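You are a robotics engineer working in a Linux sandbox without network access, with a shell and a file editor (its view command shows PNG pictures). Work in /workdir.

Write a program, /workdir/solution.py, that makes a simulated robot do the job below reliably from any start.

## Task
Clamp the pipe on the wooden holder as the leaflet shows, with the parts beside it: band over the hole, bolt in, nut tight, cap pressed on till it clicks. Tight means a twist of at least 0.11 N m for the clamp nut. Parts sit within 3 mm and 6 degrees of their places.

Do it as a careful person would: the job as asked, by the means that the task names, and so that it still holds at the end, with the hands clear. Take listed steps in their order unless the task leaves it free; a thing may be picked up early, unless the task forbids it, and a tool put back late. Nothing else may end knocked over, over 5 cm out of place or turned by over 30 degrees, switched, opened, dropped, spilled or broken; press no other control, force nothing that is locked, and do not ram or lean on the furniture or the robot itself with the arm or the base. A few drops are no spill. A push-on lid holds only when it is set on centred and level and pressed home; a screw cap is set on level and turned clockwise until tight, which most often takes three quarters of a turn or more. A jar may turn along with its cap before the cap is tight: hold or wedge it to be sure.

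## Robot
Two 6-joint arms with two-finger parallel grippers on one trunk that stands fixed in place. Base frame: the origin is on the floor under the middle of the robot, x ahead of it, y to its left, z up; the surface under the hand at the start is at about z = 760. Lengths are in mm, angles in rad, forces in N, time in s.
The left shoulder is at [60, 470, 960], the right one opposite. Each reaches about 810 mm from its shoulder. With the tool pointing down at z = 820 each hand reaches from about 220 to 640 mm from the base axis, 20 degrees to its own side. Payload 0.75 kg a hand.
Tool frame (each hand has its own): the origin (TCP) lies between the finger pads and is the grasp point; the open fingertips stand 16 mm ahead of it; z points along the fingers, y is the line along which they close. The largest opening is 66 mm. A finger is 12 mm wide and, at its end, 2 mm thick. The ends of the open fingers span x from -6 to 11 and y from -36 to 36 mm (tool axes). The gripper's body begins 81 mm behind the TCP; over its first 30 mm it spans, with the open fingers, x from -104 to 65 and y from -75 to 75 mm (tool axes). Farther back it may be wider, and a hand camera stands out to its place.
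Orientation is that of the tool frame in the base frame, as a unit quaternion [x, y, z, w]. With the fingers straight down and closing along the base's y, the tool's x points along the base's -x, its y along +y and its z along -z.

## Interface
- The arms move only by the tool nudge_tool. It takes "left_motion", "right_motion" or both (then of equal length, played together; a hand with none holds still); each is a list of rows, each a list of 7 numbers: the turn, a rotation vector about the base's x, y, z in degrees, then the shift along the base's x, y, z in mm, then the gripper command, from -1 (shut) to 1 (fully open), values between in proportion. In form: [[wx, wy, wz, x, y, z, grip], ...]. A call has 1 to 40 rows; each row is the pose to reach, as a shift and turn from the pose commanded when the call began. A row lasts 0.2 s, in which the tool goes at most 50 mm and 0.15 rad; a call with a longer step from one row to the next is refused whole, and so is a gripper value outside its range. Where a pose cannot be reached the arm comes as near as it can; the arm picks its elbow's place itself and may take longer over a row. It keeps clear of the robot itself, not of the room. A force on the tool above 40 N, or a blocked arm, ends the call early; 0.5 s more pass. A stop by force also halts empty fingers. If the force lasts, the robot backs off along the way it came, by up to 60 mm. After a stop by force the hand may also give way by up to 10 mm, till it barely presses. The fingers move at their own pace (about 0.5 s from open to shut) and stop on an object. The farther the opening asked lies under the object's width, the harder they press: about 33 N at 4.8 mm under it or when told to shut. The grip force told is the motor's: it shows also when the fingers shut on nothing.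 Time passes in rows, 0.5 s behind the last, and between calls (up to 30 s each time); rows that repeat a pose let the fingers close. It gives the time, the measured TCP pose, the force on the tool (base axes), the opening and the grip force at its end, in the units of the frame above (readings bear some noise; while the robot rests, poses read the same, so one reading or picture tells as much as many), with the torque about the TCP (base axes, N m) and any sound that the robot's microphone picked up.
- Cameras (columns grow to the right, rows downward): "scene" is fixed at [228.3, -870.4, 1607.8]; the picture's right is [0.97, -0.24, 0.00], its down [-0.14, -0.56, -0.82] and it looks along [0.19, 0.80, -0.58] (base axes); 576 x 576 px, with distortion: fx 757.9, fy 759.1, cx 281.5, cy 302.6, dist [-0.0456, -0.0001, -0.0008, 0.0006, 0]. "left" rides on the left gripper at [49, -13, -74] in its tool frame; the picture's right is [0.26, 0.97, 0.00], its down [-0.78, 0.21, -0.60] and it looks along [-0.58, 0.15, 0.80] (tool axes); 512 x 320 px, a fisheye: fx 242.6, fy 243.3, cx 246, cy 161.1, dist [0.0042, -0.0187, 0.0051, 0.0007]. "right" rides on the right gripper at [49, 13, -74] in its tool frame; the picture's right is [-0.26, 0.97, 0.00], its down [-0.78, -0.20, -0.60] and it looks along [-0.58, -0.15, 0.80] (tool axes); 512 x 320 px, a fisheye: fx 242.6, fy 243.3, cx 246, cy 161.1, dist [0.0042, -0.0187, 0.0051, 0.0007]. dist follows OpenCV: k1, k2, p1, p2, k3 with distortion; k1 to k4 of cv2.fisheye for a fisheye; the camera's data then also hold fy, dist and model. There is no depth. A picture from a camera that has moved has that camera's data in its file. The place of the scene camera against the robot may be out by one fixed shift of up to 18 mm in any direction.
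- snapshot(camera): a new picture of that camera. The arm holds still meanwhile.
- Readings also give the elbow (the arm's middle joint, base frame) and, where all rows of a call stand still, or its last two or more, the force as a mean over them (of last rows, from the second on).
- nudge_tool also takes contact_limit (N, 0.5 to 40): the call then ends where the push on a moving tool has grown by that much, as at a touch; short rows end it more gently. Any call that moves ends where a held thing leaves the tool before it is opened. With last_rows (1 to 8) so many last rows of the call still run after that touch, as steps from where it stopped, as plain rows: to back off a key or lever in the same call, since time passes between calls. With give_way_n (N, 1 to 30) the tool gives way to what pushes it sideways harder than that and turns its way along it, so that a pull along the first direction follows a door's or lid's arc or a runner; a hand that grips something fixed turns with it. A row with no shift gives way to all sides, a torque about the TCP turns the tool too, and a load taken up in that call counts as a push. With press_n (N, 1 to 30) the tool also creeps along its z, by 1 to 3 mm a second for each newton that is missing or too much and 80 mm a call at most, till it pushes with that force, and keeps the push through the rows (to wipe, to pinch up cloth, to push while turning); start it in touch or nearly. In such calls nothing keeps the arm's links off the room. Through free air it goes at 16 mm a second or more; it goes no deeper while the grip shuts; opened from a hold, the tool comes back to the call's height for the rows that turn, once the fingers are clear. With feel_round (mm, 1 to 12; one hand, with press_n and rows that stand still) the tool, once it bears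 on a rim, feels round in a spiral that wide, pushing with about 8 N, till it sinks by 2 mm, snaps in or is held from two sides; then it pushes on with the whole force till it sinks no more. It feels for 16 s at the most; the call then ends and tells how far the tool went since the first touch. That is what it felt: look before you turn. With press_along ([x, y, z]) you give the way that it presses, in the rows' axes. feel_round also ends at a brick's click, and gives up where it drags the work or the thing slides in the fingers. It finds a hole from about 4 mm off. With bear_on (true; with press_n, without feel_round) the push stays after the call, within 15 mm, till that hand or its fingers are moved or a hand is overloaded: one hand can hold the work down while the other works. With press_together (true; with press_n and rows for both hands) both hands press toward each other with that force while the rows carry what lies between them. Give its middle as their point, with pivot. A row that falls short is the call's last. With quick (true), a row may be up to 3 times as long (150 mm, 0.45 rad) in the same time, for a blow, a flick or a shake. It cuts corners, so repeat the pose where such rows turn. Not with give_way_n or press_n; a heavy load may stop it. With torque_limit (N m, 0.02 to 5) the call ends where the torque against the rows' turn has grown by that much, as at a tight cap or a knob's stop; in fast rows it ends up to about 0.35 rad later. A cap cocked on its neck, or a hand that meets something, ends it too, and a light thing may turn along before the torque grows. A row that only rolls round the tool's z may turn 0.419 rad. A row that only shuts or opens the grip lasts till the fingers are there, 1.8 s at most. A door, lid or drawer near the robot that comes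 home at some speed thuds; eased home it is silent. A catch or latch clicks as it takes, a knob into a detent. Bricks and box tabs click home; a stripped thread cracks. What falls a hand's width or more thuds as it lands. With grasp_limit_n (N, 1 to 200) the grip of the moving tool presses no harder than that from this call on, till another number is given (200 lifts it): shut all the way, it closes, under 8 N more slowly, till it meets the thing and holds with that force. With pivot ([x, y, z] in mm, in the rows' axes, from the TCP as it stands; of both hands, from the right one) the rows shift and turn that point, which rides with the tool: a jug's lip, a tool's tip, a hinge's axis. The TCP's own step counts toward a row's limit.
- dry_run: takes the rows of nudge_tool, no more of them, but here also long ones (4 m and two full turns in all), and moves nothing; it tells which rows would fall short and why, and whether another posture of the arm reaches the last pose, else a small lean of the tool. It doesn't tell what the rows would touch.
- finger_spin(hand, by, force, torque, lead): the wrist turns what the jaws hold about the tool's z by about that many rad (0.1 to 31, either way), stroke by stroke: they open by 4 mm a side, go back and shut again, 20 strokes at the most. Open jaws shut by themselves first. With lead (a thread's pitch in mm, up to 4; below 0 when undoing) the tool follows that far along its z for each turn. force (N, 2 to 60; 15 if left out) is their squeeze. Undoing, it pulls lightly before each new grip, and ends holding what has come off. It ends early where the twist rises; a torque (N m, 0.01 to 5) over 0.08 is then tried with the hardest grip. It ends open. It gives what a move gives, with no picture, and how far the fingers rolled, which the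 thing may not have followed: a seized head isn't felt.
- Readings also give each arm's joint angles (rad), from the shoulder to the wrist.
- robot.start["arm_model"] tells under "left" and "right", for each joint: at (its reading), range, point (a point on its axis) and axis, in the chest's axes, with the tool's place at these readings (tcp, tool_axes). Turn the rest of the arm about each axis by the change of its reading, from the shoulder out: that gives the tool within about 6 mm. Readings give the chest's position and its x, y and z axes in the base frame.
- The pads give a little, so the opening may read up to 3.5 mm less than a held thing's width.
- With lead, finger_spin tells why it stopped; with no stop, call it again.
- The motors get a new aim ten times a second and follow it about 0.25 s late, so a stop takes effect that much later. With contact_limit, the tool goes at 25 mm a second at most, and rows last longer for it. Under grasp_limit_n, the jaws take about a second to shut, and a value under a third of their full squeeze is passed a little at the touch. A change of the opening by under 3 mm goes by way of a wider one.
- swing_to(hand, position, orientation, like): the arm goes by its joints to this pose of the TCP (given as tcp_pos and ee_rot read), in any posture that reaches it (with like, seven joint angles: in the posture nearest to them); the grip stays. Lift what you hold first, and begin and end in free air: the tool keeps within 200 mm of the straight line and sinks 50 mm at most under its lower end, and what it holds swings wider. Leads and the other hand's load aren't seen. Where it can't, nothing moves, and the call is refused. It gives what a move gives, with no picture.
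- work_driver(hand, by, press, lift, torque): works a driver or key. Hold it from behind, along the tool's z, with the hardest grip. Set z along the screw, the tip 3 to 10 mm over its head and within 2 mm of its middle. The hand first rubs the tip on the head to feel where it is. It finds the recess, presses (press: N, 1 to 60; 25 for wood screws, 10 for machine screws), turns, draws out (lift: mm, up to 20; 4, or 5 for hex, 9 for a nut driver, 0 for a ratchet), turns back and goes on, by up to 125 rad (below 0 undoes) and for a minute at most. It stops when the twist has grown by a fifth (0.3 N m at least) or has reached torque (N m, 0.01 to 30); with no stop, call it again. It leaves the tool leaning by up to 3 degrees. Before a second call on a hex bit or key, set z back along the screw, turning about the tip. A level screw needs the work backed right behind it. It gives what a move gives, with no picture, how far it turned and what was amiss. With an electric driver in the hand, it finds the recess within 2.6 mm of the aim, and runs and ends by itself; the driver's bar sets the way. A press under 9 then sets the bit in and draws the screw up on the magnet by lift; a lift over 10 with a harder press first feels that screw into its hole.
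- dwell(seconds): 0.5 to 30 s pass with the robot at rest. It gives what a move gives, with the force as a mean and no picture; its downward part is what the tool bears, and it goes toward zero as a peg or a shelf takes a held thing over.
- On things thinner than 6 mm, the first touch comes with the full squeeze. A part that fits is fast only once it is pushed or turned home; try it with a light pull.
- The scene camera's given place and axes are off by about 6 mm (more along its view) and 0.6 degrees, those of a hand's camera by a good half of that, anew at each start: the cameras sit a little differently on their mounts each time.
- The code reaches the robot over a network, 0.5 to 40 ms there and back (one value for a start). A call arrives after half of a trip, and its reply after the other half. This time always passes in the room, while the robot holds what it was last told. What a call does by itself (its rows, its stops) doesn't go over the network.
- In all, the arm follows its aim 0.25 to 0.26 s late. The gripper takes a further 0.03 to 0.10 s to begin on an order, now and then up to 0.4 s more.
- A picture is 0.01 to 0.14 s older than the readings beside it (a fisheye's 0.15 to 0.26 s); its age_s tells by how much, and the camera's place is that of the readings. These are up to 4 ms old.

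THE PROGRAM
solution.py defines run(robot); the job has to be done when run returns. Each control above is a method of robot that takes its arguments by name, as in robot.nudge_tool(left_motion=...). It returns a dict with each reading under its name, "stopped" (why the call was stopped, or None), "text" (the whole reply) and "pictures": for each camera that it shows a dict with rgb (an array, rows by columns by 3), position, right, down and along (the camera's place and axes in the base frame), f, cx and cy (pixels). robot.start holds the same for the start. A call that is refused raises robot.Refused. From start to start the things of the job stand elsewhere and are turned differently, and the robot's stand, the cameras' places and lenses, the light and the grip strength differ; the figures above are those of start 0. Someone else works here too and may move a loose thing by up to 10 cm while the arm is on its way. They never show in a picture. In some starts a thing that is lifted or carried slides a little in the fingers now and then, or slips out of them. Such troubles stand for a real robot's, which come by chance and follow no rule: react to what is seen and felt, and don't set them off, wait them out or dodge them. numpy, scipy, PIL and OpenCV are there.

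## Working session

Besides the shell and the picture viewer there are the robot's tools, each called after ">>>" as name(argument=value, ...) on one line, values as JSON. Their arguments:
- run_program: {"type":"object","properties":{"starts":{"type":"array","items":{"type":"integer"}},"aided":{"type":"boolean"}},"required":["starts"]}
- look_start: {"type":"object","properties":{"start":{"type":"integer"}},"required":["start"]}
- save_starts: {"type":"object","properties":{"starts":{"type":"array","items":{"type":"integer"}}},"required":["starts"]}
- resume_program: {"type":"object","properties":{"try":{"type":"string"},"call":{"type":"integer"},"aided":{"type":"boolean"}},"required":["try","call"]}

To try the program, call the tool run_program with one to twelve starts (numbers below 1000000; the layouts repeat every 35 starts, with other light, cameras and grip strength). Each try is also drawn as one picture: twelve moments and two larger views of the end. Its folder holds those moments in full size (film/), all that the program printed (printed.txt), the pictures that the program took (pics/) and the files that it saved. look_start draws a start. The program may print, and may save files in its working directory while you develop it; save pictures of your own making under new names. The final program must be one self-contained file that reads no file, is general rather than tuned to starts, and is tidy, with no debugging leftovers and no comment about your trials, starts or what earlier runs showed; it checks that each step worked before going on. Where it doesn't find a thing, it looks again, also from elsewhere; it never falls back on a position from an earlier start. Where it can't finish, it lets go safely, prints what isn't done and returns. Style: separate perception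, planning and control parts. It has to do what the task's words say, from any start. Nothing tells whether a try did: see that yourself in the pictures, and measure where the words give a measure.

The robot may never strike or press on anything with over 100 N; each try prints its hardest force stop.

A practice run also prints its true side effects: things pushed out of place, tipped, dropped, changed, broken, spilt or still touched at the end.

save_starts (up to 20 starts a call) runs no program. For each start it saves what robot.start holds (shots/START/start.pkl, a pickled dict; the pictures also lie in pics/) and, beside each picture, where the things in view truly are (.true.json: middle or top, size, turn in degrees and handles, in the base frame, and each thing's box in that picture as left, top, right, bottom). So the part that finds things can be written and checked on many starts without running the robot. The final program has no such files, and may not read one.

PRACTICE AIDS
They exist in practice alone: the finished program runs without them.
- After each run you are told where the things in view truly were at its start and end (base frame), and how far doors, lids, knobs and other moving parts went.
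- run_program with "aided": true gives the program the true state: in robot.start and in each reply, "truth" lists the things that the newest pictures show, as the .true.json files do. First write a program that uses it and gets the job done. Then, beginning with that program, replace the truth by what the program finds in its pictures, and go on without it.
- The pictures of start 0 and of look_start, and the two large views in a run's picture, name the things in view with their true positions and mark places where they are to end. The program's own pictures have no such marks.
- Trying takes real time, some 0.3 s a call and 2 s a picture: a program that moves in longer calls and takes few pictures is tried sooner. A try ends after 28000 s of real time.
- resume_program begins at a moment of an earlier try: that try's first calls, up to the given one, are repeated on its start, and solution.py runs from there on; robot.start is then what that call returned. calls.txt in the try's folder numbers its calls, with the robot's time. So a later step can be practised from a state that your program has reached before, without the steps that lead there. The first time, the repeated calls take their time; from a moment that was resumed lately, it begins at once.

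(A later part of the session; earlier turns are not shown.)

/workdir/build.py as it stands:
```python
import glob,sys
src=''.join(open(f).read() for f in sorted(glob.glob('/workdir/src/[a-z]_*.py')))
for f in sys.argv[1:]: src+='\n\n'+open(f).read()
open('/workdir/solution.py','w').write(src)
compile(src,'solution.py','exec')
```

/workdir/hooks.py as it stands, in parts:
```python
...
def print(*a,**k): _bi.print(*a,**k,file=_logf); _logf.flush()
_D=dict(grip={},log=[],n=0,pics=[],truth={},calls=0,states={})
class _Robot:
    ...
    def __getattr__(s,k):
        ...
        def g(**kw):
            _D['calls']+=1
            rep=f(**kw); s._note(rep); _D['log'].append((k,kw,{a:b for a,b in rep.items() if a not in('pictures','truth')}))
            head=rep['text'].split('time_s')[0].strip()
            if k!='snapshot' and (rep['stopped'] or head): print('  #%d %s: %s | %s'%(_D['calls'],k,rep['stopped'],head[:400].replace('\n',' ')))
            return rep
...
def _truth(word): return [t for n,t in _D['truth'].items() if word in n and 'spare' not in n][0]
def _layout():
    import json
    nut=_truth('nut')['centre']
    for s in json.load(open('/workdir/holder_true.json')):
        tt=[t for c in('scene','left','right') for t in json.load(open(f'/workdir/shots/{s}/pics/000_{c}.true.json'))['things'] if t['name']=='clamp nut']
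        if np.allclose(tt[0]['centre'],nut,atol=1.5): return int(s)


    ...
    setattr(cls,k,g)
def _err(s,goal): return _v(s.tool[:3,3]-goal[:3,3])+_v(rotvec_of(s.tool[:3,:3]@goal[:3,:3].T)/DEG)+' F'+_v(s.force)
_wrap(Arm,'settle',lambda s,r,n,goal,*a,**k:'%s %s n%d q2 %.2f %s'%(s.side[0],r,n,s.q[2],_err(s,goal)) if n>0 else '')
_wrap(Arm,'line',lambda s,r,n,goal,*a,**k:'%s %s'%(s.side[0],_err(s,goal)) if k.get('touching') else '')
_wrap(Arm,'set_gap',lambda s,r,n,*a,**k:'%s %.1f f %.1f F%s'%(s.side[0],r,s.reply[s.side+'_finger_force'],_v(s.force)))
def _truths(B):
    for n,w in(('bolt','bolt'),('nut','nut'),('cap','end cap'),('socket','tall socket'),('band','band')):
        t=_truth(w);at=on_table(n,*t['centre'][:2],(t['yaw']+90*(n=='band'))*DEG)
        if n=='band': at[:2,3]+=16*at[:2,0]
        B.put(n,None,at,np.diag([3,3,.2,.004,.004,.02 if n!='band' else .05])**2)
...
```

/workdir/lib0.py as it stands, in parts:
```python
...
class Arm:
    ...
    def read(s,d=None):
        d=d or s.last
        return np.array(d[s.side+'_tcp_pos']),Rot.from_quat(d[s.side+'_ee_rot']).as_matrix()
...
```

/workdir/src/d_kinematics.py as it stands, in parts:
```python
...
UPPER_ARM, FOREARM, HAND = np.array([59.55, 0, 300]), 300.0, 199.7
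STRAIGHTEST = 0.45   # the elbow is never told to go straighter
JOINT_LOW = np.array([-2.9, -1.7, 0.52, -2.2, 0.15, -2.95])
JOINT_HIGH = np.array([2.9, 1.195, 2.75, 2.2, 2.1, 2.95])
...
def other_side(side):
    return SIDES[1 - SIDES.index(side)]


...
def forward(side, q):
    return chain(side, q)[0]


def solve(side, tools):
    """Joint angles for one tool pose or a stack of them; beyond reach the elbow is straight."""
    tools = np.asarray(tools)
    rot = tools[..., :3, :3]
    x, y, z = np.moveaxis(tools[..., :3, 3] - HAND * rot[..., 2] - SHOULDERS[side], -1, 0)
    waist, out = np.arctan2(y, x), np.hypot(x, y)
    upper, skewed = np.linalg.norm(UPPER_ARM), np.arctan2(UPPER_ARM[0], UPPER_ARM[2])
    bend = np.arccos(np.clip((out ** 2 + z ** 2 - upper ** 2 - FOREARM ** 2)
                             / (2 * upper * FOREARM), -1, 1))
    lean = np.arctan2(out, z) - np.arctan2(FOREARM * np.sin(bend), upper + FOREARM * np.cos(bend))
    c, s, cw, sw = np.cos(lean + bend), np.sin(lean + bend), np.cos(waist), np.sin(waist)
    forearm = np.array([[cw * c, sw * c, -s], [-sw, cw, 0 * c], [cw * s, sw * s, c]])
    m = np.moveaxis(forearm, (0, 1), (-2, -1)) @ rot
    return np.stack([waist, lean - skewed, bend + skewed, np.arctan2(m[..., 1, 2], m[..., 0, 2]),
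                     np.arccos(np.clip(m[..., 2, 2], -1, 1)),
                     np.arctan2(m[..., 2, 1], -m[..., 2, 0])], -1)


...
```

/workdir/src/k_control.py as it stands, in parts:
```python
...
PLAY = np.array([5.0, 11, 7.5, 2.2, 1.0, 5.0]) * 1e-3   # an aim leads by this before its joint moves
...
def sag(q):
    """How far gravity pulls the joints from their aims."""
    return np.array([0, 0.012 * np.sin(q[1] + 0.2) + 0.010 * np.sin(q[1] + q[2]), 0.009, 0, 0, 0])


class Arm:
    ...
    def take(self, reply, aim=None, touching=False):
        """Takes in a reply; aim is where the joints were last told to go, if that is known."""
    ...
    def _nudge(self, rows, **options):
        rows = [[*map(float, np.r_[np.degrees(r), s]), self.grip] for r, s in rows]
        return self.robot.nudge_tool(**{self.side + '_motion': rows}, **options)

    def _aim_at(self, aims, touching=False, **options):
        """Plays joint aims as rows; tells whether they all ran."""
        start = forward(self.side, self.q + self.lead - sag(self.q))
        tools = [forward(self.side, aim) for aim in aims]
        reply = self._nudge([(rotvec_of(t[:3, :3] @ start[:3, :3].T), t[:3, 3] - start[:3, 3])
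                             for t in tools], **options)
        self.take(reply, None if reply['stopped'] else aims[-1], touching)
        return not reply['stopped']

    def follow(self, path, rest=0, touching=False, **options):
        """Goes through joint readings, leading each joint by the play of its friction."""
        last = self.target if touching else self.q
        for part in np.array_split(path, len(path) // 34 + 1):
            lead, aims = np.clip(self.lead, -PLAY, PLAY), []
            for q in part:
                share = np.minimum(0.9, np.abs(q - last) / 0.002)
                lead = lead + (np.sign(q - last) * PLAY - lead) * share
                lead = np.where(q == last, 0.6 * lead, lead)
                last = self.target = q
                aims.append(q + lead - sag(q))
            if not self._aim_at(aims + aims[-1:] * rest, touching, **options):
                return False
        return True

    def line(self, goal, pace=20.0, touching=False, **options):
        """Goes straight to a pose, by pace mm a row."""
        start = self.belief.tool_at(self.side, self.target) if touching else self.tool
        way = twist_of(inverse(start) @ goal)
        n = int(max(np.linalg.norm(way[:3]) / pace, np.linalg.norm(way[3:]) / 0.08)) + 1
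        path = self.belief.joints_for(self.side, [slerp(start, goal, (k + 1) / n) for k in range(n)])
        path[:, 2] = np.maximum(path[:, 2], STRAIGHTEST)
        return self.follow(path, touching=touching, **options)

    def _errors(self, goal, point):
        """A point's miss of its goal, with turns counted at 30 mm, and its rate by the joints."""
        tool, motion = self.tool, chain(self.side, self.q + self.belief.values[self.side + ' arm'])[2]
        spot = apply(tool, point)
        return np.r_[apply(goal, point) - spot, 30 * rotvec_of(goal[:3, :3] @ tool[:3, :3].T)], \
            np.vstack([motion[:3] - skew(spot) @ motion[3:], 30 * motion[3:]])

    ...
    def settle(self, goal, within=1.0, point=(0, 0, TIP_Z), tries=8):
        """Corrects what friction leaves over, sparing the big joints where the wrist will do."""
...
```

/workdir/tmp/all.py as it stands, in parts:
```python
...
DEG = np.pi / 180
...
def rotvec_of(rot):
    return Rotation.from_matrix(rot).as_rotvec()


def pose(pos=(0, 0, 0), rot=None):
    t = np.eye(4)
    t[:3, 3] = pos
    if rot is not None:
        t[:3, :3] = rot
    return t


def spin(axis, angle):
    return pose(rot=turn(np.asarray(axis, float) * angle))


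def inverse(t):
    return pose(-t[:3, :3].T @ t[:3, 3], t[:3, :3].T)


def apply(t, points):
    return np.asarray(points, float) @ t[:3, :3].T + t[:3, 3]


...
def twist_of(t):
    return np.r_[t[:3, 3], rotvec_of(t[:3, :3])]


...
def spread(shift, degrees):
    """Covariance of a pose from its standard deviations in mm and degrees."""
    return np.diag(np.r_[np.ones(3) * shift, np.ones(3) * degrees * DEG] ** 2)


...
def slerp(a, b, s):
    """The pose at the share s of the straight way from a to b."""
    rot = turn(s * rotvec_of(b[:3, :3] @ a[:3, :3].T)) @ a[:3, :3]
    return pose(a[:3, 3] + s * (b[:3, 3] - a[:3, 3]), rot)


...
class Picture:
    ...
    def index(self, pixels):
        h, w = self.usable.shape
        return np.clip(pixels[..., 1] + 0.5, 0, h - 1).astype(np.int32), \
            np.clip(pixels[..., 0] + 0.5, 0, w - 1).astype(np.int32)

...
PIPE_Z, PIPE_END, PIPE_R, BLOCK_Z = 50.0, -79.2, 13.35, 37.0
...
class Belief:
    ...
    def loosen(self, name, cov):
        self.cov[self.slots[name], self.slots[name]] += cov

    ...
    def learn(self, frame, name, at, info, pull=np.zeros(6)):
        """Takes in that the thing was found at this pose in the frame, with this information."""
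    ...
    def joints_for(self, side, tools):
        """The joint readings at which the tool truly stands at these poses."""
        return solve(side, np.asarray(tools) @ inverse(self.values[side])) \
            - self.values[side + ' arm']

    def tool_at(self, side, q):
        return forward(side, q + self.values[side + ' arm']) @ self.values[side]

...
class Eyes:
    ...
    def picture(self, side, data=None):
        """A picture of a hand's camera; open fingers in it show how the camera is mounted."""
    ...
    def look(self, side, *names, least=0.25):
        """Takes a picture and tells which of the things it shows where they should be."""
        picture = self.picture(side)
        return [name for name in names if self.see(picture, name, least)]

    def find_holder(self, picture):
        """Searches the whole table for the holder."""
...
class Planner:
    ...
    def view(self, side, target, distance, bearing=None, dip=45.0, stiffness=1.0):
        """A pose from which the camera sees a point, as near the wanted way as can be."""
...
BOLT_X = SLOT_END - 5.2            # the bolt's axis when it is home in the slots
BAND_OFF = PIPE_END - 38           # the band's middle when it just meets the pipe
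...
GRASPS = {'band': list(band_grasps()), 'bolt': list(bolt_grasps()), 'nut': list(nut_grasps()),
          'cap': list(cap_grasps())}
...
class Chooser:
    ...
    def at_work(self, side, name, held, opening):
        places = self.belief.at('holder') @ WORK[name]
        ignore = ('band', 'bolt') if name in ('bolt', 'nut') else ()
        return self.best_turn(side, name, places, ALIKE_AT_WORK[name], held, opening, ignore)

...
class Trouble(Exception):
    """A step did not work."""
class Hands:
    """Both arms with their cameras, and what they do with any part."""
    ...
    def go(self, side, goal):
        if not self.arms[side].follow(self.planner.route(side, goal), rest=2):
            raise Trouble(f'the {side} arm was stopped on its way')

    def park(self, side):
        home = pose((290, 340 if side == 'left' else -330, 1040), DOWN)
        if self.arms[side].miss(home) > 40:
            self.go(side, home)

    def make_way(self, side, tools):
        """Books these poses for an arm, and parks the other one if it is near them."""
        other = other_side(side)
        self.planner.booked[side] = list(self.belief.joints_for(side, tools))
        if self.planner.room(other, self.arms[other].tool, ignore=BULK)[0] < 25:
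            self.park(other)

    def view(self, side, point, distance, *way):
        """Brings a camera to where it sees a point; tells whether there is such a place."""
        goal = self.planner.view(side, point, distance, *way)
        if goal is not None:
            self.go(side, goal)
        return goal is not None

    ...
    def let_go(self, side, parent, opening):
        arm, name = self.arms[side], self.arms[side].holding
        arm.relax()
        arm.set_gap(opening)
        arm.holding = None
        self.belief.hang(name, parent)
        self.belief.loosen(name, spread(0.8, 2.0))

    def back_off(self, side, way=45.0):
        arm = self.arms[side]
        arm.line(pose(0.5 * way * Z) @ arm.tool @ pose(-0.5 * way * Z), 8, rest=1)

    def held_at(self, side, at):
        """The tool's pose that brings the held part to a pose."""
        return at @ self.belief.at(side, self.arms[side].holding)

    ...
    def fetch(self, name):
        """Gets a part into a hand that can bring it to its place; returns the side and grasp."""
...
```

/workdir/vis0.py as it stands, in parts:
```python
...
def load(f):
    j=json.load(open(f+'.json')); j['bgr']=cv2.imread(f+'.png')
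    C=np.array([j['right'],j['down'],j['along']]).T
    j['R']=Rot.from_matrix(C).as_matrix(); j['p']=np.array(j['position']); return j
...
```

View /workdir/tmp/a.png

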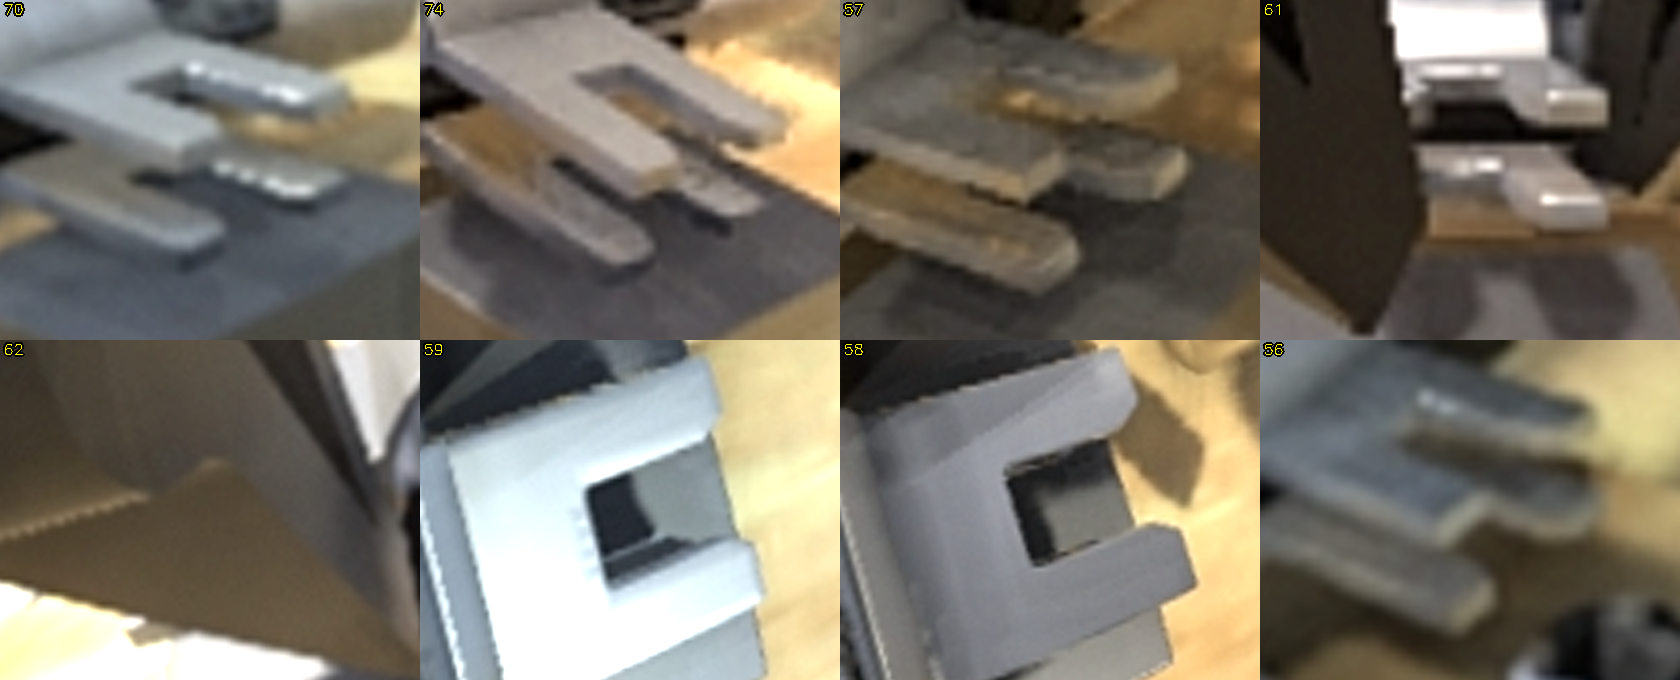

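```bash
cd /workdir
python3 - <<'E'
p='/workdir/src/d_kinematics.py';s=open(p).read()
s=s.replace("STRAIGHTEST = 0.45","STRAIGHTEST = 0.42").replace("-1.7, 0.52,","-1.7, 0.53,")
s=s.replace("/ (2 * upper * FOREARM), -1, 1))","/ (2 * upper * FOREARM), -1, np.cos(STRAIGHTEST - skewed)))")
s=s.replace("beyond reach the elbow is straight","beyond reach, the nearest")
open(p,'w').write(s)
p='/workdir/src/k_control.py';s=open(p).read()
s=s.replace("        path[:, 2] = np.maximum(path[:, 2], STRAIGHTEST)\n","")
old=s[s.index("        start = forward(self.side, self.q + self.lead - sag(self.q))"):s.index("    def follow(")]
new='''        steps = [self.q + self.lead - sag(self.q)]
        for aim in aims:
            way = twist_of(inverse(forward(self.side, steps[-1])) @ forward(self.side, aim))
            n = int(max(np.linalg.norm(way[:3]) / 42, np.linalg.norm(way[3:]) / 0.135)) + 1
            steps += list(np.linspace(steps[-1], aim, n + 1)[1:])
        for first in range(0, len(steps) - 1, 40):
            start, *tools = (forward(self.side, aim) for aim in steps[first:first + 41])
            reply = self._nudge([(rotvec_of(t[:3, :3] @ start[:3, :3].T), t[:3, 3] - start[:3, 3])
                                 for t in tools], **options)
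            if reply['stopped']:
                self.take(reply)
                return False
        self.take(reply, aims[-1], touching)
        return True

'''
s=s.replace(old,new)
old=s[s.index("        last = self.target if touching else self.q"):s.index("    def _errors(")]
new='''        last, lead, aims = self.target if touching else self.q, np.clip(self.lead, -PLAY, PLAY), []
        for q in path:
            lead = lead + (np.sign(q - last) * PLAY - lead) * np.minimum(0.9, np.abs(q - last) / 0.002)
            lead = np.where(q == last, 0.6 * lead, lead)
            last = self.target = q
            aims.append(q + lead - sag(q))
        return self._aim_at(aims + aims[-1:] * rest, touching, **options)

    def line(self, goals, pace=20.0, touching=False, **options):
        """Goes straight to a pose, or through several, by pace mm a row."""
        tools = [self.belief.tool_at(self.side, self.target) if touching else self.tool]
        for goal in np.reshape(goals, (-1, 4, 4)):
            start = tools[-1]
            way = twist_of(inverse(start) @ goal)
            n = int(max(np.linalg.norm(way[:3]), 120 * np.linalg.norm(way[3:])) / pace) + 1
            tools += [slerp(start, goal, (k + 1) / n) for k in range(n)]
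        return self.follow(self.belief.joints_for(self.side, tools[1:]), touching=touching, **options)

'''
s=s.replace(old,new)
open(p,'w').write(s)
s=open('/workdir/hooks.py').read()
s=s.replace("def _err(s,goal): return","def _err(s,goal):\n    goal=np.reshape(goal,(-1,4,4))[-1]\n    return")
s=s.replace("head=rep['text'].split('time_s')[0].strip()","head=' '.join(l for l in rep['text'].split('\\n') if not l.startswith(('time_s','left_','right_','chest')))")
s=s.replace("(_D['calls'],k,rep['stopped'],head[:400]","(_D['calls'],k,'',head[:400]")
open('/workdir/hooks.py','w').write(s)
import pickle
L=pickle.load(open('/workdir/runs/015_start6/calls.pkl','rb'));print(L[48][1],L[48][2]['text'])
E
cat > x6.py <<'E'
def _prelude(robot):
    H=Hands(robot);B,A,E,P,C=H.belief,H.arms,H.eyes,H.planner,H.chooser
    lay=_layout();print('layout',lay)
    print(E.find_holder(E.picture('left',robot.start['pictures']['left'])),B.at('holder')[:3,3])
    _truths(B)
    at=lambda *p:apply(B.at('holder'),p)
    H.park('left')
    for br,dip in((20,50),(60,40)):
        H.view('right',at(-20,-20,40),200,br,dip);E.look('right','holder')
    H.park('right')
    for br,dip in((-10,50),(-60,40)):
        H.view('left',at(-20,-20,40),200,br,dip);E.look('left','holder')
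    return H,lay,at
def _band(H,at):
    B,A,E,P,C=H.belief,H.arms,H.eyes,H.planner,H.chooser
    side,g=H.fetch('band');arm=A[side];o=other_side(side);print('BAND',side,GRASPS['band'].index(g))
    def aim(y,z=0,nose=0,roll=0): return H.held_at(side,B.at('holder')@pose((0,y+38,PIPE_Z+z))@spin(X,-nose*DEG)@pose(-38*Y)@spin(Y,roll*DEG))
    H.make_way(side,[aim(BAND_OFF-12,0,13),aim(-60),aim(0)])
    H.go(side,aim(BAND_OFF-16,2,13));B.loosen('band',spread(.3,1));E.look(side,'holder','band')
    tip=lambda:apply(B.at('band',side),(0,38,0))
    H.view(o,at(0,PIPE_END+10,PIPE_Z),190,-45 if o=='left' else 30,30);E.look(o,'holder','band')
    for k in range(3):
        arm.line(aim(BAND_OFF-8,1.5,13),4)
        arm.settle(aim(BAND_OFF-7,1.5,13),1,tip());E.look(o,'holder','band');E.look(side,'holder','band')
        arm.settle(aim(BAND_OFF-6,1.5,13),0.8,tip())
        arm.line([aim(BAND_OFF+2,1.5,13),aim(BAND_OFF+5,-2,12),aim(BAND_OFF+9,-1.5,4),aim(BAND_OFF+16,-0.5,0)],2,touching=True,rest=1);B.loosen('band',spread(.5,1.5));E.look(o,'holder','band')
        if B.at('band','holder')[1,3]>BAND_OFF+7: break
        arm.line(aim(BAND_OFF-8,1.5,13),4,touching=True)
    else: raise Trouble('entry')
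    arm.line(aim(-50,-.5,0,2),5,touching=True,rest=1);B.loosen('band',spread(.5,1));E.look(o,'holder','band')
    y=0
    for k in range(4):
        arm.line(aim(y,-.5),5,touching=True,rest=2);B.loosen('band',spread(.3,.5));E.look(o,'holder','band')
        if k==0: E.look(side,'holder','band')
        e=B.at('band','holder')[1,3]
        if abs(e)<1: break
        y-=e*0.8
    H.let_go(side,'holder',44);B.learn('holder','band',pose((0,0,49.3))@spin(Y,-5*DEG),np.diag([9,0,9,1e4,0,1e4]));B.loosen('band',spread(.1,[0,5,0]))
    H.back_off(side);E.look(side,'holder','band');E.look(o,'holder','band');print(_truth('band'))
    P.booked[side]=[]
def _bolt(H,at,lay):
    B,A,E,P,C=H.belief,H.arms,H.eyes,H.planner,H.chooser
    side,g=H.fetch('bolt');arm=A[side];o=other_side(side);print('BOLT',side,GRASPS['bolt'].index(g),_truth('short carriage'))
    al=C.at_work(side,'bolt',B.at(side,'bolt'),g.opening)[1]
    def aim(x,z=0,lean=0): return H.held_at(side,B.at('holder')@pose((x,B.at('band','holder')[1,3],BLOCK_Z+z))@spin(Y,lean*DEG)@al)
    tip=lambda:B.at('bolt',side)[:3,3]
    H.make_way(side,[aim(-60),aim(BOLT_X)])
    H.go(side,aim(-62,25));E.look(side,'holder','band','bolt')
    arm.line(aim(-60,6),5);arm.settle(aim(-60,5),1.2,tip())
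    H.view(o,at(-45,0,45),150,-80 if o=='left' else 70,20,2);E.look(o,'holder','band','bolt');E.look(side,'holder','band','bolt')
    arm.settle(aim(-59,3),0.7,tip())
    for x in(-58,-53,-49,-45,-40,-35,-30):
        arm.line(aim(x,-2),1.5,touching=True,rest=2);B.loosen('bolt',spread(.5,2));B.loosen('band',spread([0,.5,0],[0,2,0]));E.look(o,'holder','band','bolt')
    H.let_go(side,'holder',26);H.back_off(side);E.look(side,'holder','band','bolt');E.look(o,'holder','band','bolt');print(_truth('short carriage'),_truth('band'))
    P.booked[side]=[]
def _run(robot):
    H,lay,at=_prelude(robot)
    try:
        _band(H,at);_bolt(H,at,lay)
    except Trouble as e: print('TROUBLE',e)
E
python3 build.py hooks.py x6.py
```

```text
{'right_motion': [[0.0, 0.0, 0.0, 0.0, 0.0, 0.0, -1.0], [0.0, 0.0, 0.0, 0.0, 0.0, 0.0, -1.0]], 'press_n': 6, 'feel_round': 4, 'press_along': [np.float64(0.0016440038552984972), np.float64(0.9999986486226499), np.float64(2.0489125063807466e-06)]} time_s: 99.5
left_tcp_pos: [357.1, -48.3, 854.7]
left_ee_rot: [0.301, 0.921, -0.07, 0.237]
left_contact_force: [-0.7, 2.9, 0.9]
left_mean force: [-1.24, 3.45, 1.21]
left_moment: [0.05, 0.02, -0.04]
left_finger_gap: 66.2
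left_finger_force: 0.0
left_joint angles: [1.131, 0.698, 0.0, 1.288, -0.361, 0.749, 0.716]
left_elbow: [161.3, 255.5, 1150.5]
right_tcp_pos: [472.5, -182.5, 823.1]
right_ee_rot: [0.687, 0.704, 0.14, -0.111]
right_contact_force: [-4.3, -15.7, 3.5]
right_mean force: [-1.03, -11.08, -1.87]
right_moment: [-0.3, 0.11, 0.72]
right_finger_gap: 31.4
right_finger_force: 31.8
right_joint angles: [0.492, 0.572, 0.0, 1.6, 0.417, 0.805, 1.772]
right_elbow: [246.9, -366.9, 1178.8]
right joints allow a turn about the tool's z of: [1.222, -4.712]
the right tool went since the first touch: [2.1, 2.9, 4.8]
chest position: [-0.2, -0.5, 959.8]
chest axes: [[1.0, 0.0, 0.0001], [0.0, 1.0, 0.0004], [-0.0001, -0.0004, 1.0]]
```

>>> run_program(starts=[6,33,9,32,34], aided=true)

```text
start 6: the program ran to its end; ended at 172 s after 115 calls; force stops 0; side effects: none; picture: runs/016_start6/film.png
truly, at the start (base frame, mm): steel band clamp middle [569.0, -204.0, 773.0], turned -89.0 degrees; short carriage bolt middle [396.0, -206.0, 775.0], turned 85.0 degrees; clamp nut middle [393.0, 32.0, 764.0], turned -132.0 degrees; white end cap middle [474.0, -239.0, 773.0], turned 20.0 degrees; tall socket middle [356.0, -14.0, 792.0], turned -106.0 degrees; clamp leaflet middle [614.0, 88.0, 854.0], turned -81.0 degrees
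truly, at the end (base frame, mm): steel band clamp middle [450.0, -37.0, 808.0], turned -90.0 degrees; short carriage bolt middle [420.0, -38.0, 813.0], turned 95.0 degrees; clamp nut middle [393.0, 32.0, 764.0], turned -132.0 degrees; white end cap middle [474.0, -239.0, 773.0], turned 20.0 degrees; tall socket middle [356.0, -14.0, 792.0], turned -106.0 degrees; clamp leaflet middle [614.0, 88.0, 854.0], turned -81.0 degrees
truly, parts that move: spare repair clamp sprung half turns from 0 (shut) to 60 (open) degrees: 16.4 at the start, 16.4 to 16.4 on the way, 16.4 at the end; blue bleed cock turns from 0 (shut) to 90 (open) degrees: 0 at the start, 0 to 0 on the way, 0 at the end; red supply valve lever turns from 0 (shut) to 90 (open) degrees: 0 at the start, 0 to 0 on the way, 0 at the end; gauge needle turns from 0 (shut) to 270 (open) degrees: -0 at the start, -0 to -0 on the way, -0 at the end; hose connector release collar slides from 0 (shut) to 4 (open) mm: -0 at the start, -0 to -0 on the way, -0 at the end

start 33: the program ran to its end; ended at 181 s after 121 calls; force stops 0; side effects: none; picture: runs/016_start33/film.png
truly, at the start (base frame, mm): steel band clamp middle [564.0, -147.0, 773.0], turned -58.0 degrees; short carriage bolt middle [337.0, -142.0, 775.0], turned -116.0 degrees; clamp nut middle [311.0, 28.0, 764.0], turned -8.0 degrees; white end cap middle [400.0, -256.0, 773.0], turned 68.0 degrees; tall socket middle [344.0, -62.0, 792.0], turned -68.0 degrees; clamp leaflet middle [604.0, 87.0, 854.0], turned -83.0 degrees
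truly, at the end (base frame, mm): steel band clamp middle [450.0, -38.0, 808.0], turned -90.0 degrees; short carriage bolt middle [424.0, -38.0, 812.0], turned -159.0 degrees; clamp nut middle [311.0, 28.0, 764.0], turned -8.0 degrees; white end cap middle [400.0, -256.0, 773.0], turned 68.0 degrees; tall socket middle [344.0, -62.0, 792.0], turned -68.0 degrees; clamp leaflet middle [604.0, 87.0, 854.0], turned -83.0 degrees
truly, parts that move: spare repair clamp sprung half turns from 0 (shut) to 60 (open) degrees: 16.4 at the start, 16.4 to 16.4 on the way, 16.4 at the end; red supply valve lever turns from 0 (shut) to 90 (open) degrees: 0 at the start, 0 to 0 on the way, 0 at the end; blue bleed cock turns from 0 (shut) to 90 (open) degrees: 0 at the start, 0 to 0 on the way, 0 at the end; hose connector release collar slides from 0 (shut) to 4 (open) mm: -0 at the start, -0 to -0 on the way, -0 at the end; gauge needle turns from 0 (shut) to 270 (open) degrees: -0 at the start, -0 to -0 on the way, -0 at the end

start 9: the program ran to its end; ended at 276 s after 175 calls; force stops 5, the hardest at 40 N; side effects: none; picture: runs/016_start9/film.png
truly, at the start (base frame, mm): steel band clamp middle [552.0, -46.0, 773.0], turned -70.0 degrees; short carriage bolt middle [446.0, -15.0, 775.0], turned 129.0 degrees; clamp nut middle [431.0, 134.0, 764.0], turned 159.0 degrees; white end cap middle [480.0, -223.0, 773.0], turned 1.0 degrees; tall socket middle [445.0, 232.0, 792.0], turned -117.0 degrees; clamp leaflet middle [675.0, 219.0, 854.0], turned -68.0 degrees; spare repair clamp sprung half middle [426.0, -581.0, 990.0], turned to 16.4 degrees (shut 0.0, open 60.0); spare repair clamp middle [420.0, -582.0, 965.0], turned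 -80.0 degrees
truly, at the end (base frame, mm): steel band clamp middle [494.0, -19.0, 782.0], turned -85.0 degrees; short carriage bolt middle [458.0, 52.0, 793.0], turned 89.0 degrees; clamp nut middle [431.0, 134.0, 764.0], turned 159.0 degrees; white end cap middle [480.0, -223.0, 773.0], turned 1.0 degrees; tall socket middle [445.0, 232.0, 792.0], turned -117.0 degrees; clamp leaflet middle [675.0, 219.0, 854.0], turned -68.0 degrees
truly, parts that move: spare repair clamp sprung half turns from 0 (shut) to 60 (open) degrees: 16.4 at the start, 16.4 to 16.4 on the way, 16.4 at the end; blue bleed cock turns from 0 (shut) to 90 (open) degrees: 0 at the start, 0 to 0 on the way, 0 at the end

start 32: the program ran to its end; ended at 141 s after 87 calls; force stops 0; side effects: none; picture: runs/016_start32/film.png
truly, at the start (base frame, mm): steel band clamp middle [532.0, -90.0, 773.0], turned -105.0 degrees; short carriage bolt middle [365.0, 85.0, 775.0], turned -89.0 degrees; clamp nut middle [384.0, 37.0, 764.0], turned -72.0 degrees; white end cap middle [420.0, -80.0, 773.0], turned -73.0 degrees; tall socket middle [388.0, 141.0, 792.0], turned -72.0 degrees; clamp leaflet middle [632.0, 165.0, 854.0], turned -113.0 degrees
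truly, at the end (base frame, mm): steel band clamp middle [450.0, 109.0, 808.0], turned -90.0 degrees; short carriage bolt middle [347.0, 134.0, 775.0], turned -87.0 degrees; clamp nut middle [384.0, 37.0, 764.0], turned -72.0 degrees; white end cap middle [420.0, -80.0, 773.0], turned -73.0 degrees; tall socket middle [388.0, 141.0, 792.0], turned -72.0 degrees; spare repair clamp sprung half middle [376.0, -581.0, 990.0], turned to 16.4 degrees (shut 0.0, open 60.0); clamp leaflet middle [632.0, 165.0, 854.0], turned -113.0 degrees; spare repair clamp middle [370.0, -582.0, 965.0], turned -80.0 degrees; carriage bolt middle [339.0, -697.0, 968.0], turned 120.0 degrees; 3/8 inch hex nut middle [338.0, -694.0, 968.0], turned 120.0 degrees; steel parts dish middle [570.0, -590.0, 981.0], turned -90.0 degrees; small 7/16 inch socket middle [450.0, -730.0, 974.0], turned -90.0 degrees
truly, parts that move: spare repair clamp sprung half turns from 0 (shut) to 60 (open) degrees: 16.4 at the start, 16.4 to 16.4 on the way, 16.4 at the end; blue bleed cock turns from 0 (shut) to 90 (open) degrees: 0 at the start, 0 to 0 on the way, 0 at the end

start 34: the program ran to its end; ended at 48 s after 28 calls; force stops 0; side effects: none; picture: runs/016_start34/film.png
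truly, at the start (base frame, mm): steel band clamp middle [496.0, 59.0, 773.0], turned -100.0 degrees; short carriage bolt middle [406.0, 171.0, 775.0], turned -19.0 degrees; clamp nut middle [424.0, 66.0, 764.0], turned 89.0 degrees; white end cap middle [405.0, -132.0, 773.0], turned -93.0 degrees; tall socket middle [436.0, 363.0, 792.0], turned -112.0 degrees; spare repair clamp sprung half middle [426.0, -481.0, 990.0], turned to 16.4 degrees (shut 0.0, open 60.0); spare repair clamp middle [420.0, -482.0, 965.0], turned -80.0 degrees; clamp leaflet middle [674.0, 138.0, 854.0], turned -92.0 degrees
truly, at the end (base frame, mm): steel band clamp middle [501.0, 68.0, 780.0], turned -97.0 degrees; short carriage bolt middle [345.0, 93.0, 775.0], turned -23.0 degrees; clamp nut middle [424.0, 66.0, 764.0], turned 89.0 degrees; white end cap middle [405.0, -132.0, 773.0], turned -93.0 degrees; clamp leaflet middle [674.0, 138.0, 854.0], turned -92.0 degrees; spare repair clamp sprung half middle [426.0, -481.0, 990.0], turned to 16.4 degrees (shut 0.0, open 60.0); spare repair clamp middle [420.0, -482.0, 965.0], turned -80.0 degrees; tall socket middle [436.0, 363.0, 792.0], turned -112.0 degrees; small 7/16 inch socket middle [500.0, -630.0, 974.0], turned -90.0 degrees; steel parts dish middle [620.0, -490.0, 981.0], turned -90.0 degrees; green water hose middle [884.0, -68.0, 785.0]; large 3/4 inch socket middle [500.0, -690.0, 974.0], turned -50.0 degrees; top tool cabinet drawer middle [406.0, -720.0, 872.0], slid to 0.0 (shut 0.0, open 375.0)
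truly, parts that move: spare repair clamp sprung half turns from 0 (shut) to 60 (open) degrees: 16.4 at the start, 16.4 to 16.4 on the way, 16.4 at the end; top tool cabinet drawer slides from 0 (shut) to 375 (open) mm: 0 at the start, 0 to 0 on the way, 0 at the end
```

```bash
cd /workdir && f(){ grep -v "holder ok" | sed 's/ sd([^)]*)//' | cut -c1-${1:-140}; }; grep -A60 BOLT runs/016_start6/log.txt | f | grep -v "band ok" ; echo; grep -A60 BOLT runs/016_start33/log.txt | f | tail -22| grep -v "band ok"; echo == 34; tail -12 runs/016_start34/log.txt | f; echo == 9;  grep -A32 BAND runs/016_start9/log.txt | f; RAW=1 SC=3.5 COLS=4 python3 show.py runs/016_start6 96-116 "band:(-45,0,0)"
```

```text
BOLT right 0 {'name': 'short carriage bolt', 'centre': [397.0, -206.0, 808.0], 'size': [20.0, 20.0, 30.0], 'yaw': 85.0, 'tilt': 1, 'foot_top
  #80 nudge_tool:  | right joints allow a turn about the tool's z of: [2.094, -3.84]
  #81 r bolt ok 0.28 n59 d 0.1 0.5 H (-60.5 -0.4 64.1)(-0.5 0.4 89.6) slip (-0.0 -0.4 -0.7)(-3.2 -0.5 -1.1)
  #82 nudge_tool:  | right joints allow a turn about the tool's z of: [2.094, -3.84]
  #83 nudge_tool:  | right joints allow a turn about the tool's z of: [2.094, -3.84]
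  #84 nudge_tool:  | right joints allow a turn about the tool's z of: [2.094, -3.84]
  #85 nudge_tool:  | right joints allow a turn about the tool's z of: [2.094, -3.84]
  #85 settle r True n3 q2 0.99 (-0.6 -0.7 -0.4)(0.9 0.5 -0.2) F(4.5 6.1 -4.2)
  #86 nudge_tool:  | left joints allow a turn about the tool's z of: [1.047, -4.887]
  #87 l bolt ok 0.33 n77 d 1.5 0.6 H (-60.8 -0.9 43.1)(1.6 -0.7 89.6) slip (0.1 -0.2 0.0)(-3.1 -1.0 -1.3)
  #88 r bolt ok 0.29 n58 d 0.0 0.4 H (-59.9 0.4 44.2)(1.4 -0.7 89.3) slip (0.3 -0.6 -1.5)(-3.0 -0.7 -1.5)
  #89 nudge_tool:  | right joints allow a turn about the tool's z of: [2.094, -3.84]
  #90 nudge_tool:  | right joints allow a turn about the tool's z of: [2.269, -3.84]
  #91 nudge_tool:  | right joints allow a turn about the tool's z of: [2.269, -3.84]
  #92 nudge_tool:  | right joints allow a turn about the tool's z of: [2.269, -3.84]
  #93 nudge_tool:  | right joints allow a turn about the tool's z of: [2.269, -3.84]
  #94 nudge_tool:  | right joints allow a turn about the tool's z of: [2.269, -3.84]
  #95 nudge_tool:  | right joints allow a turn about the tool's z of: [2.269, -3.84]
  #96 nudge_tool:  | right joints allow a turn about the tool's z of: [2.269, -3.84]
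  #96 settle r False n8 q2 0.98 (1.3 -1.0 -0.9)(1.4 1.1 -0.1) F(7.3 6.5 9.7)
  #97 nudge_tool:  | right joints allow a turn about the tool's z of: [2.094, -3.84]
  #97 line r (0.1 0.0 4.2)(0.2 0.4 -0.4) F(-5.1 -7.7 8.3)
  #98 l bolt ok 0.34 n76 d 0.9 1.1 H (-58.5 -0.3 38.5)(-0.7 0.1 89.6) slip (0.4 -0.4 -1.8)(-3.8 0.1 -1.6)
  #99 nudge_tool:  | right joints allow a turn about the tool's z of: [2.269, -3.84]
  #99 line r (-3.3 2.3 3.5)(0.3 0.6 0.2) F(-9.0 -8.7 8.4)
  #100 l bolt ok 0.34 n79 d 0.7 2.2 H (-56.4 1.8 38.1)(0.3 -2.2 90.0) slip (0.4 -0.6 -2.2)(-5.6 -1.2 -1.8)
  #101 nudge_tool:  | right joints allow a turn about the tool's z of: [2.269, -3.84]
  #101 line r (-6.2 2.6 2.7)(0.2 0.9 0.3) F(-11.2 -11.0 8.4)
  #102 l bolt ok 0.38 n81 d 0.4 1.7 H (-55.5 2.1 37.6)(0.7 -1.3 90.0) slip (0.3 -0.8 -2.3)(-6.9 -2.3 -2.0)
  #103 nudge_tool:  | right joints allow a turn about the tool's z of: [2.269, -3.84]
  #103 line r (-7.0 1.9 2.3)(0.3 0.9 0.1) F(-11.4 -12.0 7.3)
  #104 l bolt ok 0.30 n75 d 1.2 0.5 H (-51.9 2.4 36.5)(0.6 -0.1 90.2) slip (0.5 -1.3 -2.8)(-7.3 -2.4 -1.9)
  #105 nudge_tool:  | right joints allow a turn about the tool's z of: [2.269, -3.84]
  #105 line r (-7.0 1.8 0.6)(0.1 0.8 0.4) F(-11.4 -11.2 6.5)
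  #106 l bolt ok 0.25 n71 d 0.5 1.3 H (-47.9 2.2 36.0)(1.6 1.5 90.7) slip (0.5 -1.0 -2.7)(-6.2 -2.2 -1.7)
  #107 nudge_tool:  | right joints allow a turn about the tool's z of: [2.269, -3.84]
  #107 line r (-5.4 1.5 -1.4)(-0.0 0.9 0.4) F(-7.1 -5.5 4.3)
  #108 l bolt ok 0.32 n59 d 0.3 0.9 H (-40.8 1.9 34.0)(0.0 -0.0 90.3) slip (0.4 -1.1 -2.5)(-7.0 -2.2 -1.7)
  #109 nudge_tool:  | right joints allow a turn about the tool's z of: [2.269, -3.84]
  #109 line r (-9.3 1.4 -1.8)(-0.5 1.1 0.3) F(-15.0 -14.5 5.4)
  #110 l bolt ok 0.33 n49 d 0.6 0.6 H (-39.9 2.1 34.0)(-0.1 0.9 90.2) slip (0.3 -1.1 -2.1)(-7.7 -2.1 -1.9)

  #106 l bolt ok 0.26 n83 d 0.4 2.9 H (-54.9 2.7 39.6)(-2.8 3.9 -179.6) slip (0.2 -0.0 1.0)(-3.4 0.7 -0.2)
  #107 nudge_tool:  | right joints allow a turn about the tool's z of: [2.094, -3.84]
  #107 line r (-3.7 3.2 4.4)(0.2 0.1 0.2) F(-12.0 -13.3 8.3)
  #108 l bolt ok 0.25 n82 d 0.8 1.4 H (-53.1 2.4 39.8)(-2.1 -0.2 -179.6) slip (0.4 0.3 1.2)(-3.0 -0.5 0.0)
  #109 nudge_tool:  | right joints allow a turn about the tool's z of: [2.094, -3.84]
  #109 line r (-4.2 3.0 4.6)(0.1 0.4 0.1) F(5.4 7.9 7.0)
  #110 l bolt NO 0.24 n81 d 0.0 0.0 H (-49.6 2.7 39.4)(-0.5 0.1 -179.8) slip (0.4 0.3 1.1)(-3.0 -0.4 0.0)
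  #111 nudge_tool:  | right joints allow a turn about the tool's z of: [2.094, -3.84]
  #111 line r (-0.1 1.8 1.9)(0.4 -0.0 -0.1) F(-10.6 -10.5 4.6)
  #112 l bolt NO 0.22 n65 d 0.0 0.0 H (-40.2 1.7 36.7)(-0.2 -0.5 179.9) slip (0.5 0.4 1.0)(-2.9 -0.3 0.1)
  #113 nudge_tool:  | right joints allow a turn about the tool's z of: [2.094, -3.84]
  #113 line r (-2.0 1.9 0.5)(0.1 0.1 -0.1) F(-11.5 -11.7 3.7)
  #114 l band NO 0.25 n208 d 0.0 0.0 H (-0.2 -0.2 48.7)(-1.2 -1.4 -0.1)
  #114 l bolt NO 0.19 n63 d 0.0 0.0 H (-37.2 1.9 35.3)(-0.0 -0.1 180.0) slip (0.5 0.4 0.9)(-2.9 -0.3 0.1)
  #115 nudge_tool:  | right joints allow a turn about the tool's z of: [2.094, -3.84]
  #115 line r (-3.3 2.2 -1.6)(-0.2 0.2 0.1) F(-12.1 -12.8 2.5)
  #116 l holder NO 0.25 n391 d 0.0 0.0
  #116 l band NO 0.24 n206 d 0.0 0.0 H (-0.2 -0.2 48.7)(-1.2 -1.4 -0.1)
== 34
  #22 nudge_tool:  | left joints allow a turn about the tool's z of: [1.92, -4.189]
  #23 nudge_tool:  | left joints allow a turn about the tool's z of: [1.92, -4.189]
  #23 settle l False n4 q2 1.03 (-0.2 1.8 0.7)(0.5 0.4 0.5) F(-7.3 5.4 0.3)
  #24 nudge_tool:  | left joints allow a turn about the tool's z of: [1.92, -4.189]
  #24 line l (0.6 0.2 -1.2)(0.0 0.1 0.3) F(-5.3 5.3 1.8)
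  #25 nudge_tool:  | left joints allow a turn about the tool's z of: [1.92, -4.189]
  #25 set_gap l 31.4 f 33.4 F(0.0 1.9 2.5)
  #26 nudge_tool:  | left joints allow a turn about the tool's z of: [1.92, -4.189]
  #27 l band ok 0.49 n66 d 1.0 2.1 slip (0.4 -0.6 0.8)(-0.4 0.6 -2.0)
BAND left 32
  #28 nudge_tool:  | left joints allow a turn about the tool's z of: [1.745, -4.189] stopped in row 7 (left hand): the held thing left the t
TROUBLE the left arm was stopped on its way
== 9
BAND left 44
  #53 nudge_tool:  | left joints allow a turn about the tool's z of: [1.571, -4.363]
  #54 l band ok 0.28 n70 d 0.3 0.5 H (2.4 -129.4 67.5)(-13.7 0.3 1.0) slip (-0.8 0.5 3.2)(0.9 -0.2 2.6)
  #55 nudge_tool:  | right joints allow a turn about the tool's z of: [2.094, -3.84]
  #56 r band ok 0.39 n44 d 2.8 1.0 H (2.5 -130.9 66.3)(-13.1 0.4 1.3) slip (-0.6 0.4 2.6)(1.2 -0.3 2.7)
  #57 nudge_tool:  | left joints allow a turn about the tool's z of: [1.571, -4.538]
  #58 nudge_tool:  | left joints allow a turn about the tool's z of: [1.396, -4.538]
  #59 nudge_tool:  | left joints allow a turn about the tool's z of: [1.571, -4.538]
  #60 nudge_tool:  | left joints allow a turn about the tool's z of: [1.571, -4.538]
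  #61 nudge_tool:  | left joints allow a turn about the tool's z of: [1.571, -4.538]
  #61 settle l True n4 q2 0.90 (0.5 -0.6 0.4)(0.5 -0.1 0.2) F(12.2 -8.1 -4.5)
  #62 r band ok 0.37 n76 d 1.4 0.4 H (0.8 -124.9 60.1)(-12.7 0.1 0.2) slip (-0.4 0.3 2.4)(1.0 -0.2 2.7)
  #63 l band ok 0.25 n63 d 0.1 0.2 H (0.8 -124.8 60.0)(-12.4 0.1 0.2) slip (-0.4 0.3 2.5)(1.1 -0.2 2.6)
  #64 nudge_tool:  | left joints allow a turn about the tool's z of: [1.571, -4.538]
  #65 nudge_tool:  | left joints allow a turn about the tool's z of: [1.571, -4.538]
  #66 nudge_tool:  | left joints allow a turn about the tool's z of: [1.571, -4.538]
  #67 nudge_tool:  | left joints allow a turn about the tool's z of: [1.571, -4.538]
  #67 settle l True n4 q2 0.90 (-0.5 0.3 -0.6)(1.1 0.4 -0.4) F(3.4 -2.3 -3.4)
  #68 nudge_tool:  | left joints allow a turn about the tool's z of: [1.745, -4.189]
  #68 line l (-0.9 -9.6 5.0)(-1.3 -1.4 -0.5) F(3.0 -5.0 -7.6)
  #69 r band ok 0.26 n154 d 1.4 0.7 H (-1.3 -109.5 55.5)(-1.9 -1.3 -1.0) slip (-0.9 0.8 2.4)(0.6 -0.2 2.2)
  #70 nudge_tool:  | left joints allow a turn about the tool's z of: [1.571, -4.363] stops so far: 1, the hardest at 40 N stopped in row 9 (
  #70 line l (0.7 -35.4 12.7)(-2.8 -2.9 -0.2) F(-9.5 4.3 -2.8)
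  #71 r band NO 0.13 n203 d 0.0 0.0 H (0.8 -85.8 63.4)(-2.9 -0.9 -0.3) slip (-0.9 0.8 2.4)(0.6 -0.2 2.2)
  #72 nudge_tool:  | left joints allow a turn about the tool's z of: [1.571, -4.363] stops so far: 2, the hardest at 40 N stopped in row 6 (
  #72 line l (0.5 -84.9 12.8)(-4.1 -1.7 0.0) F(-6.5 2.5 -2.8)
```

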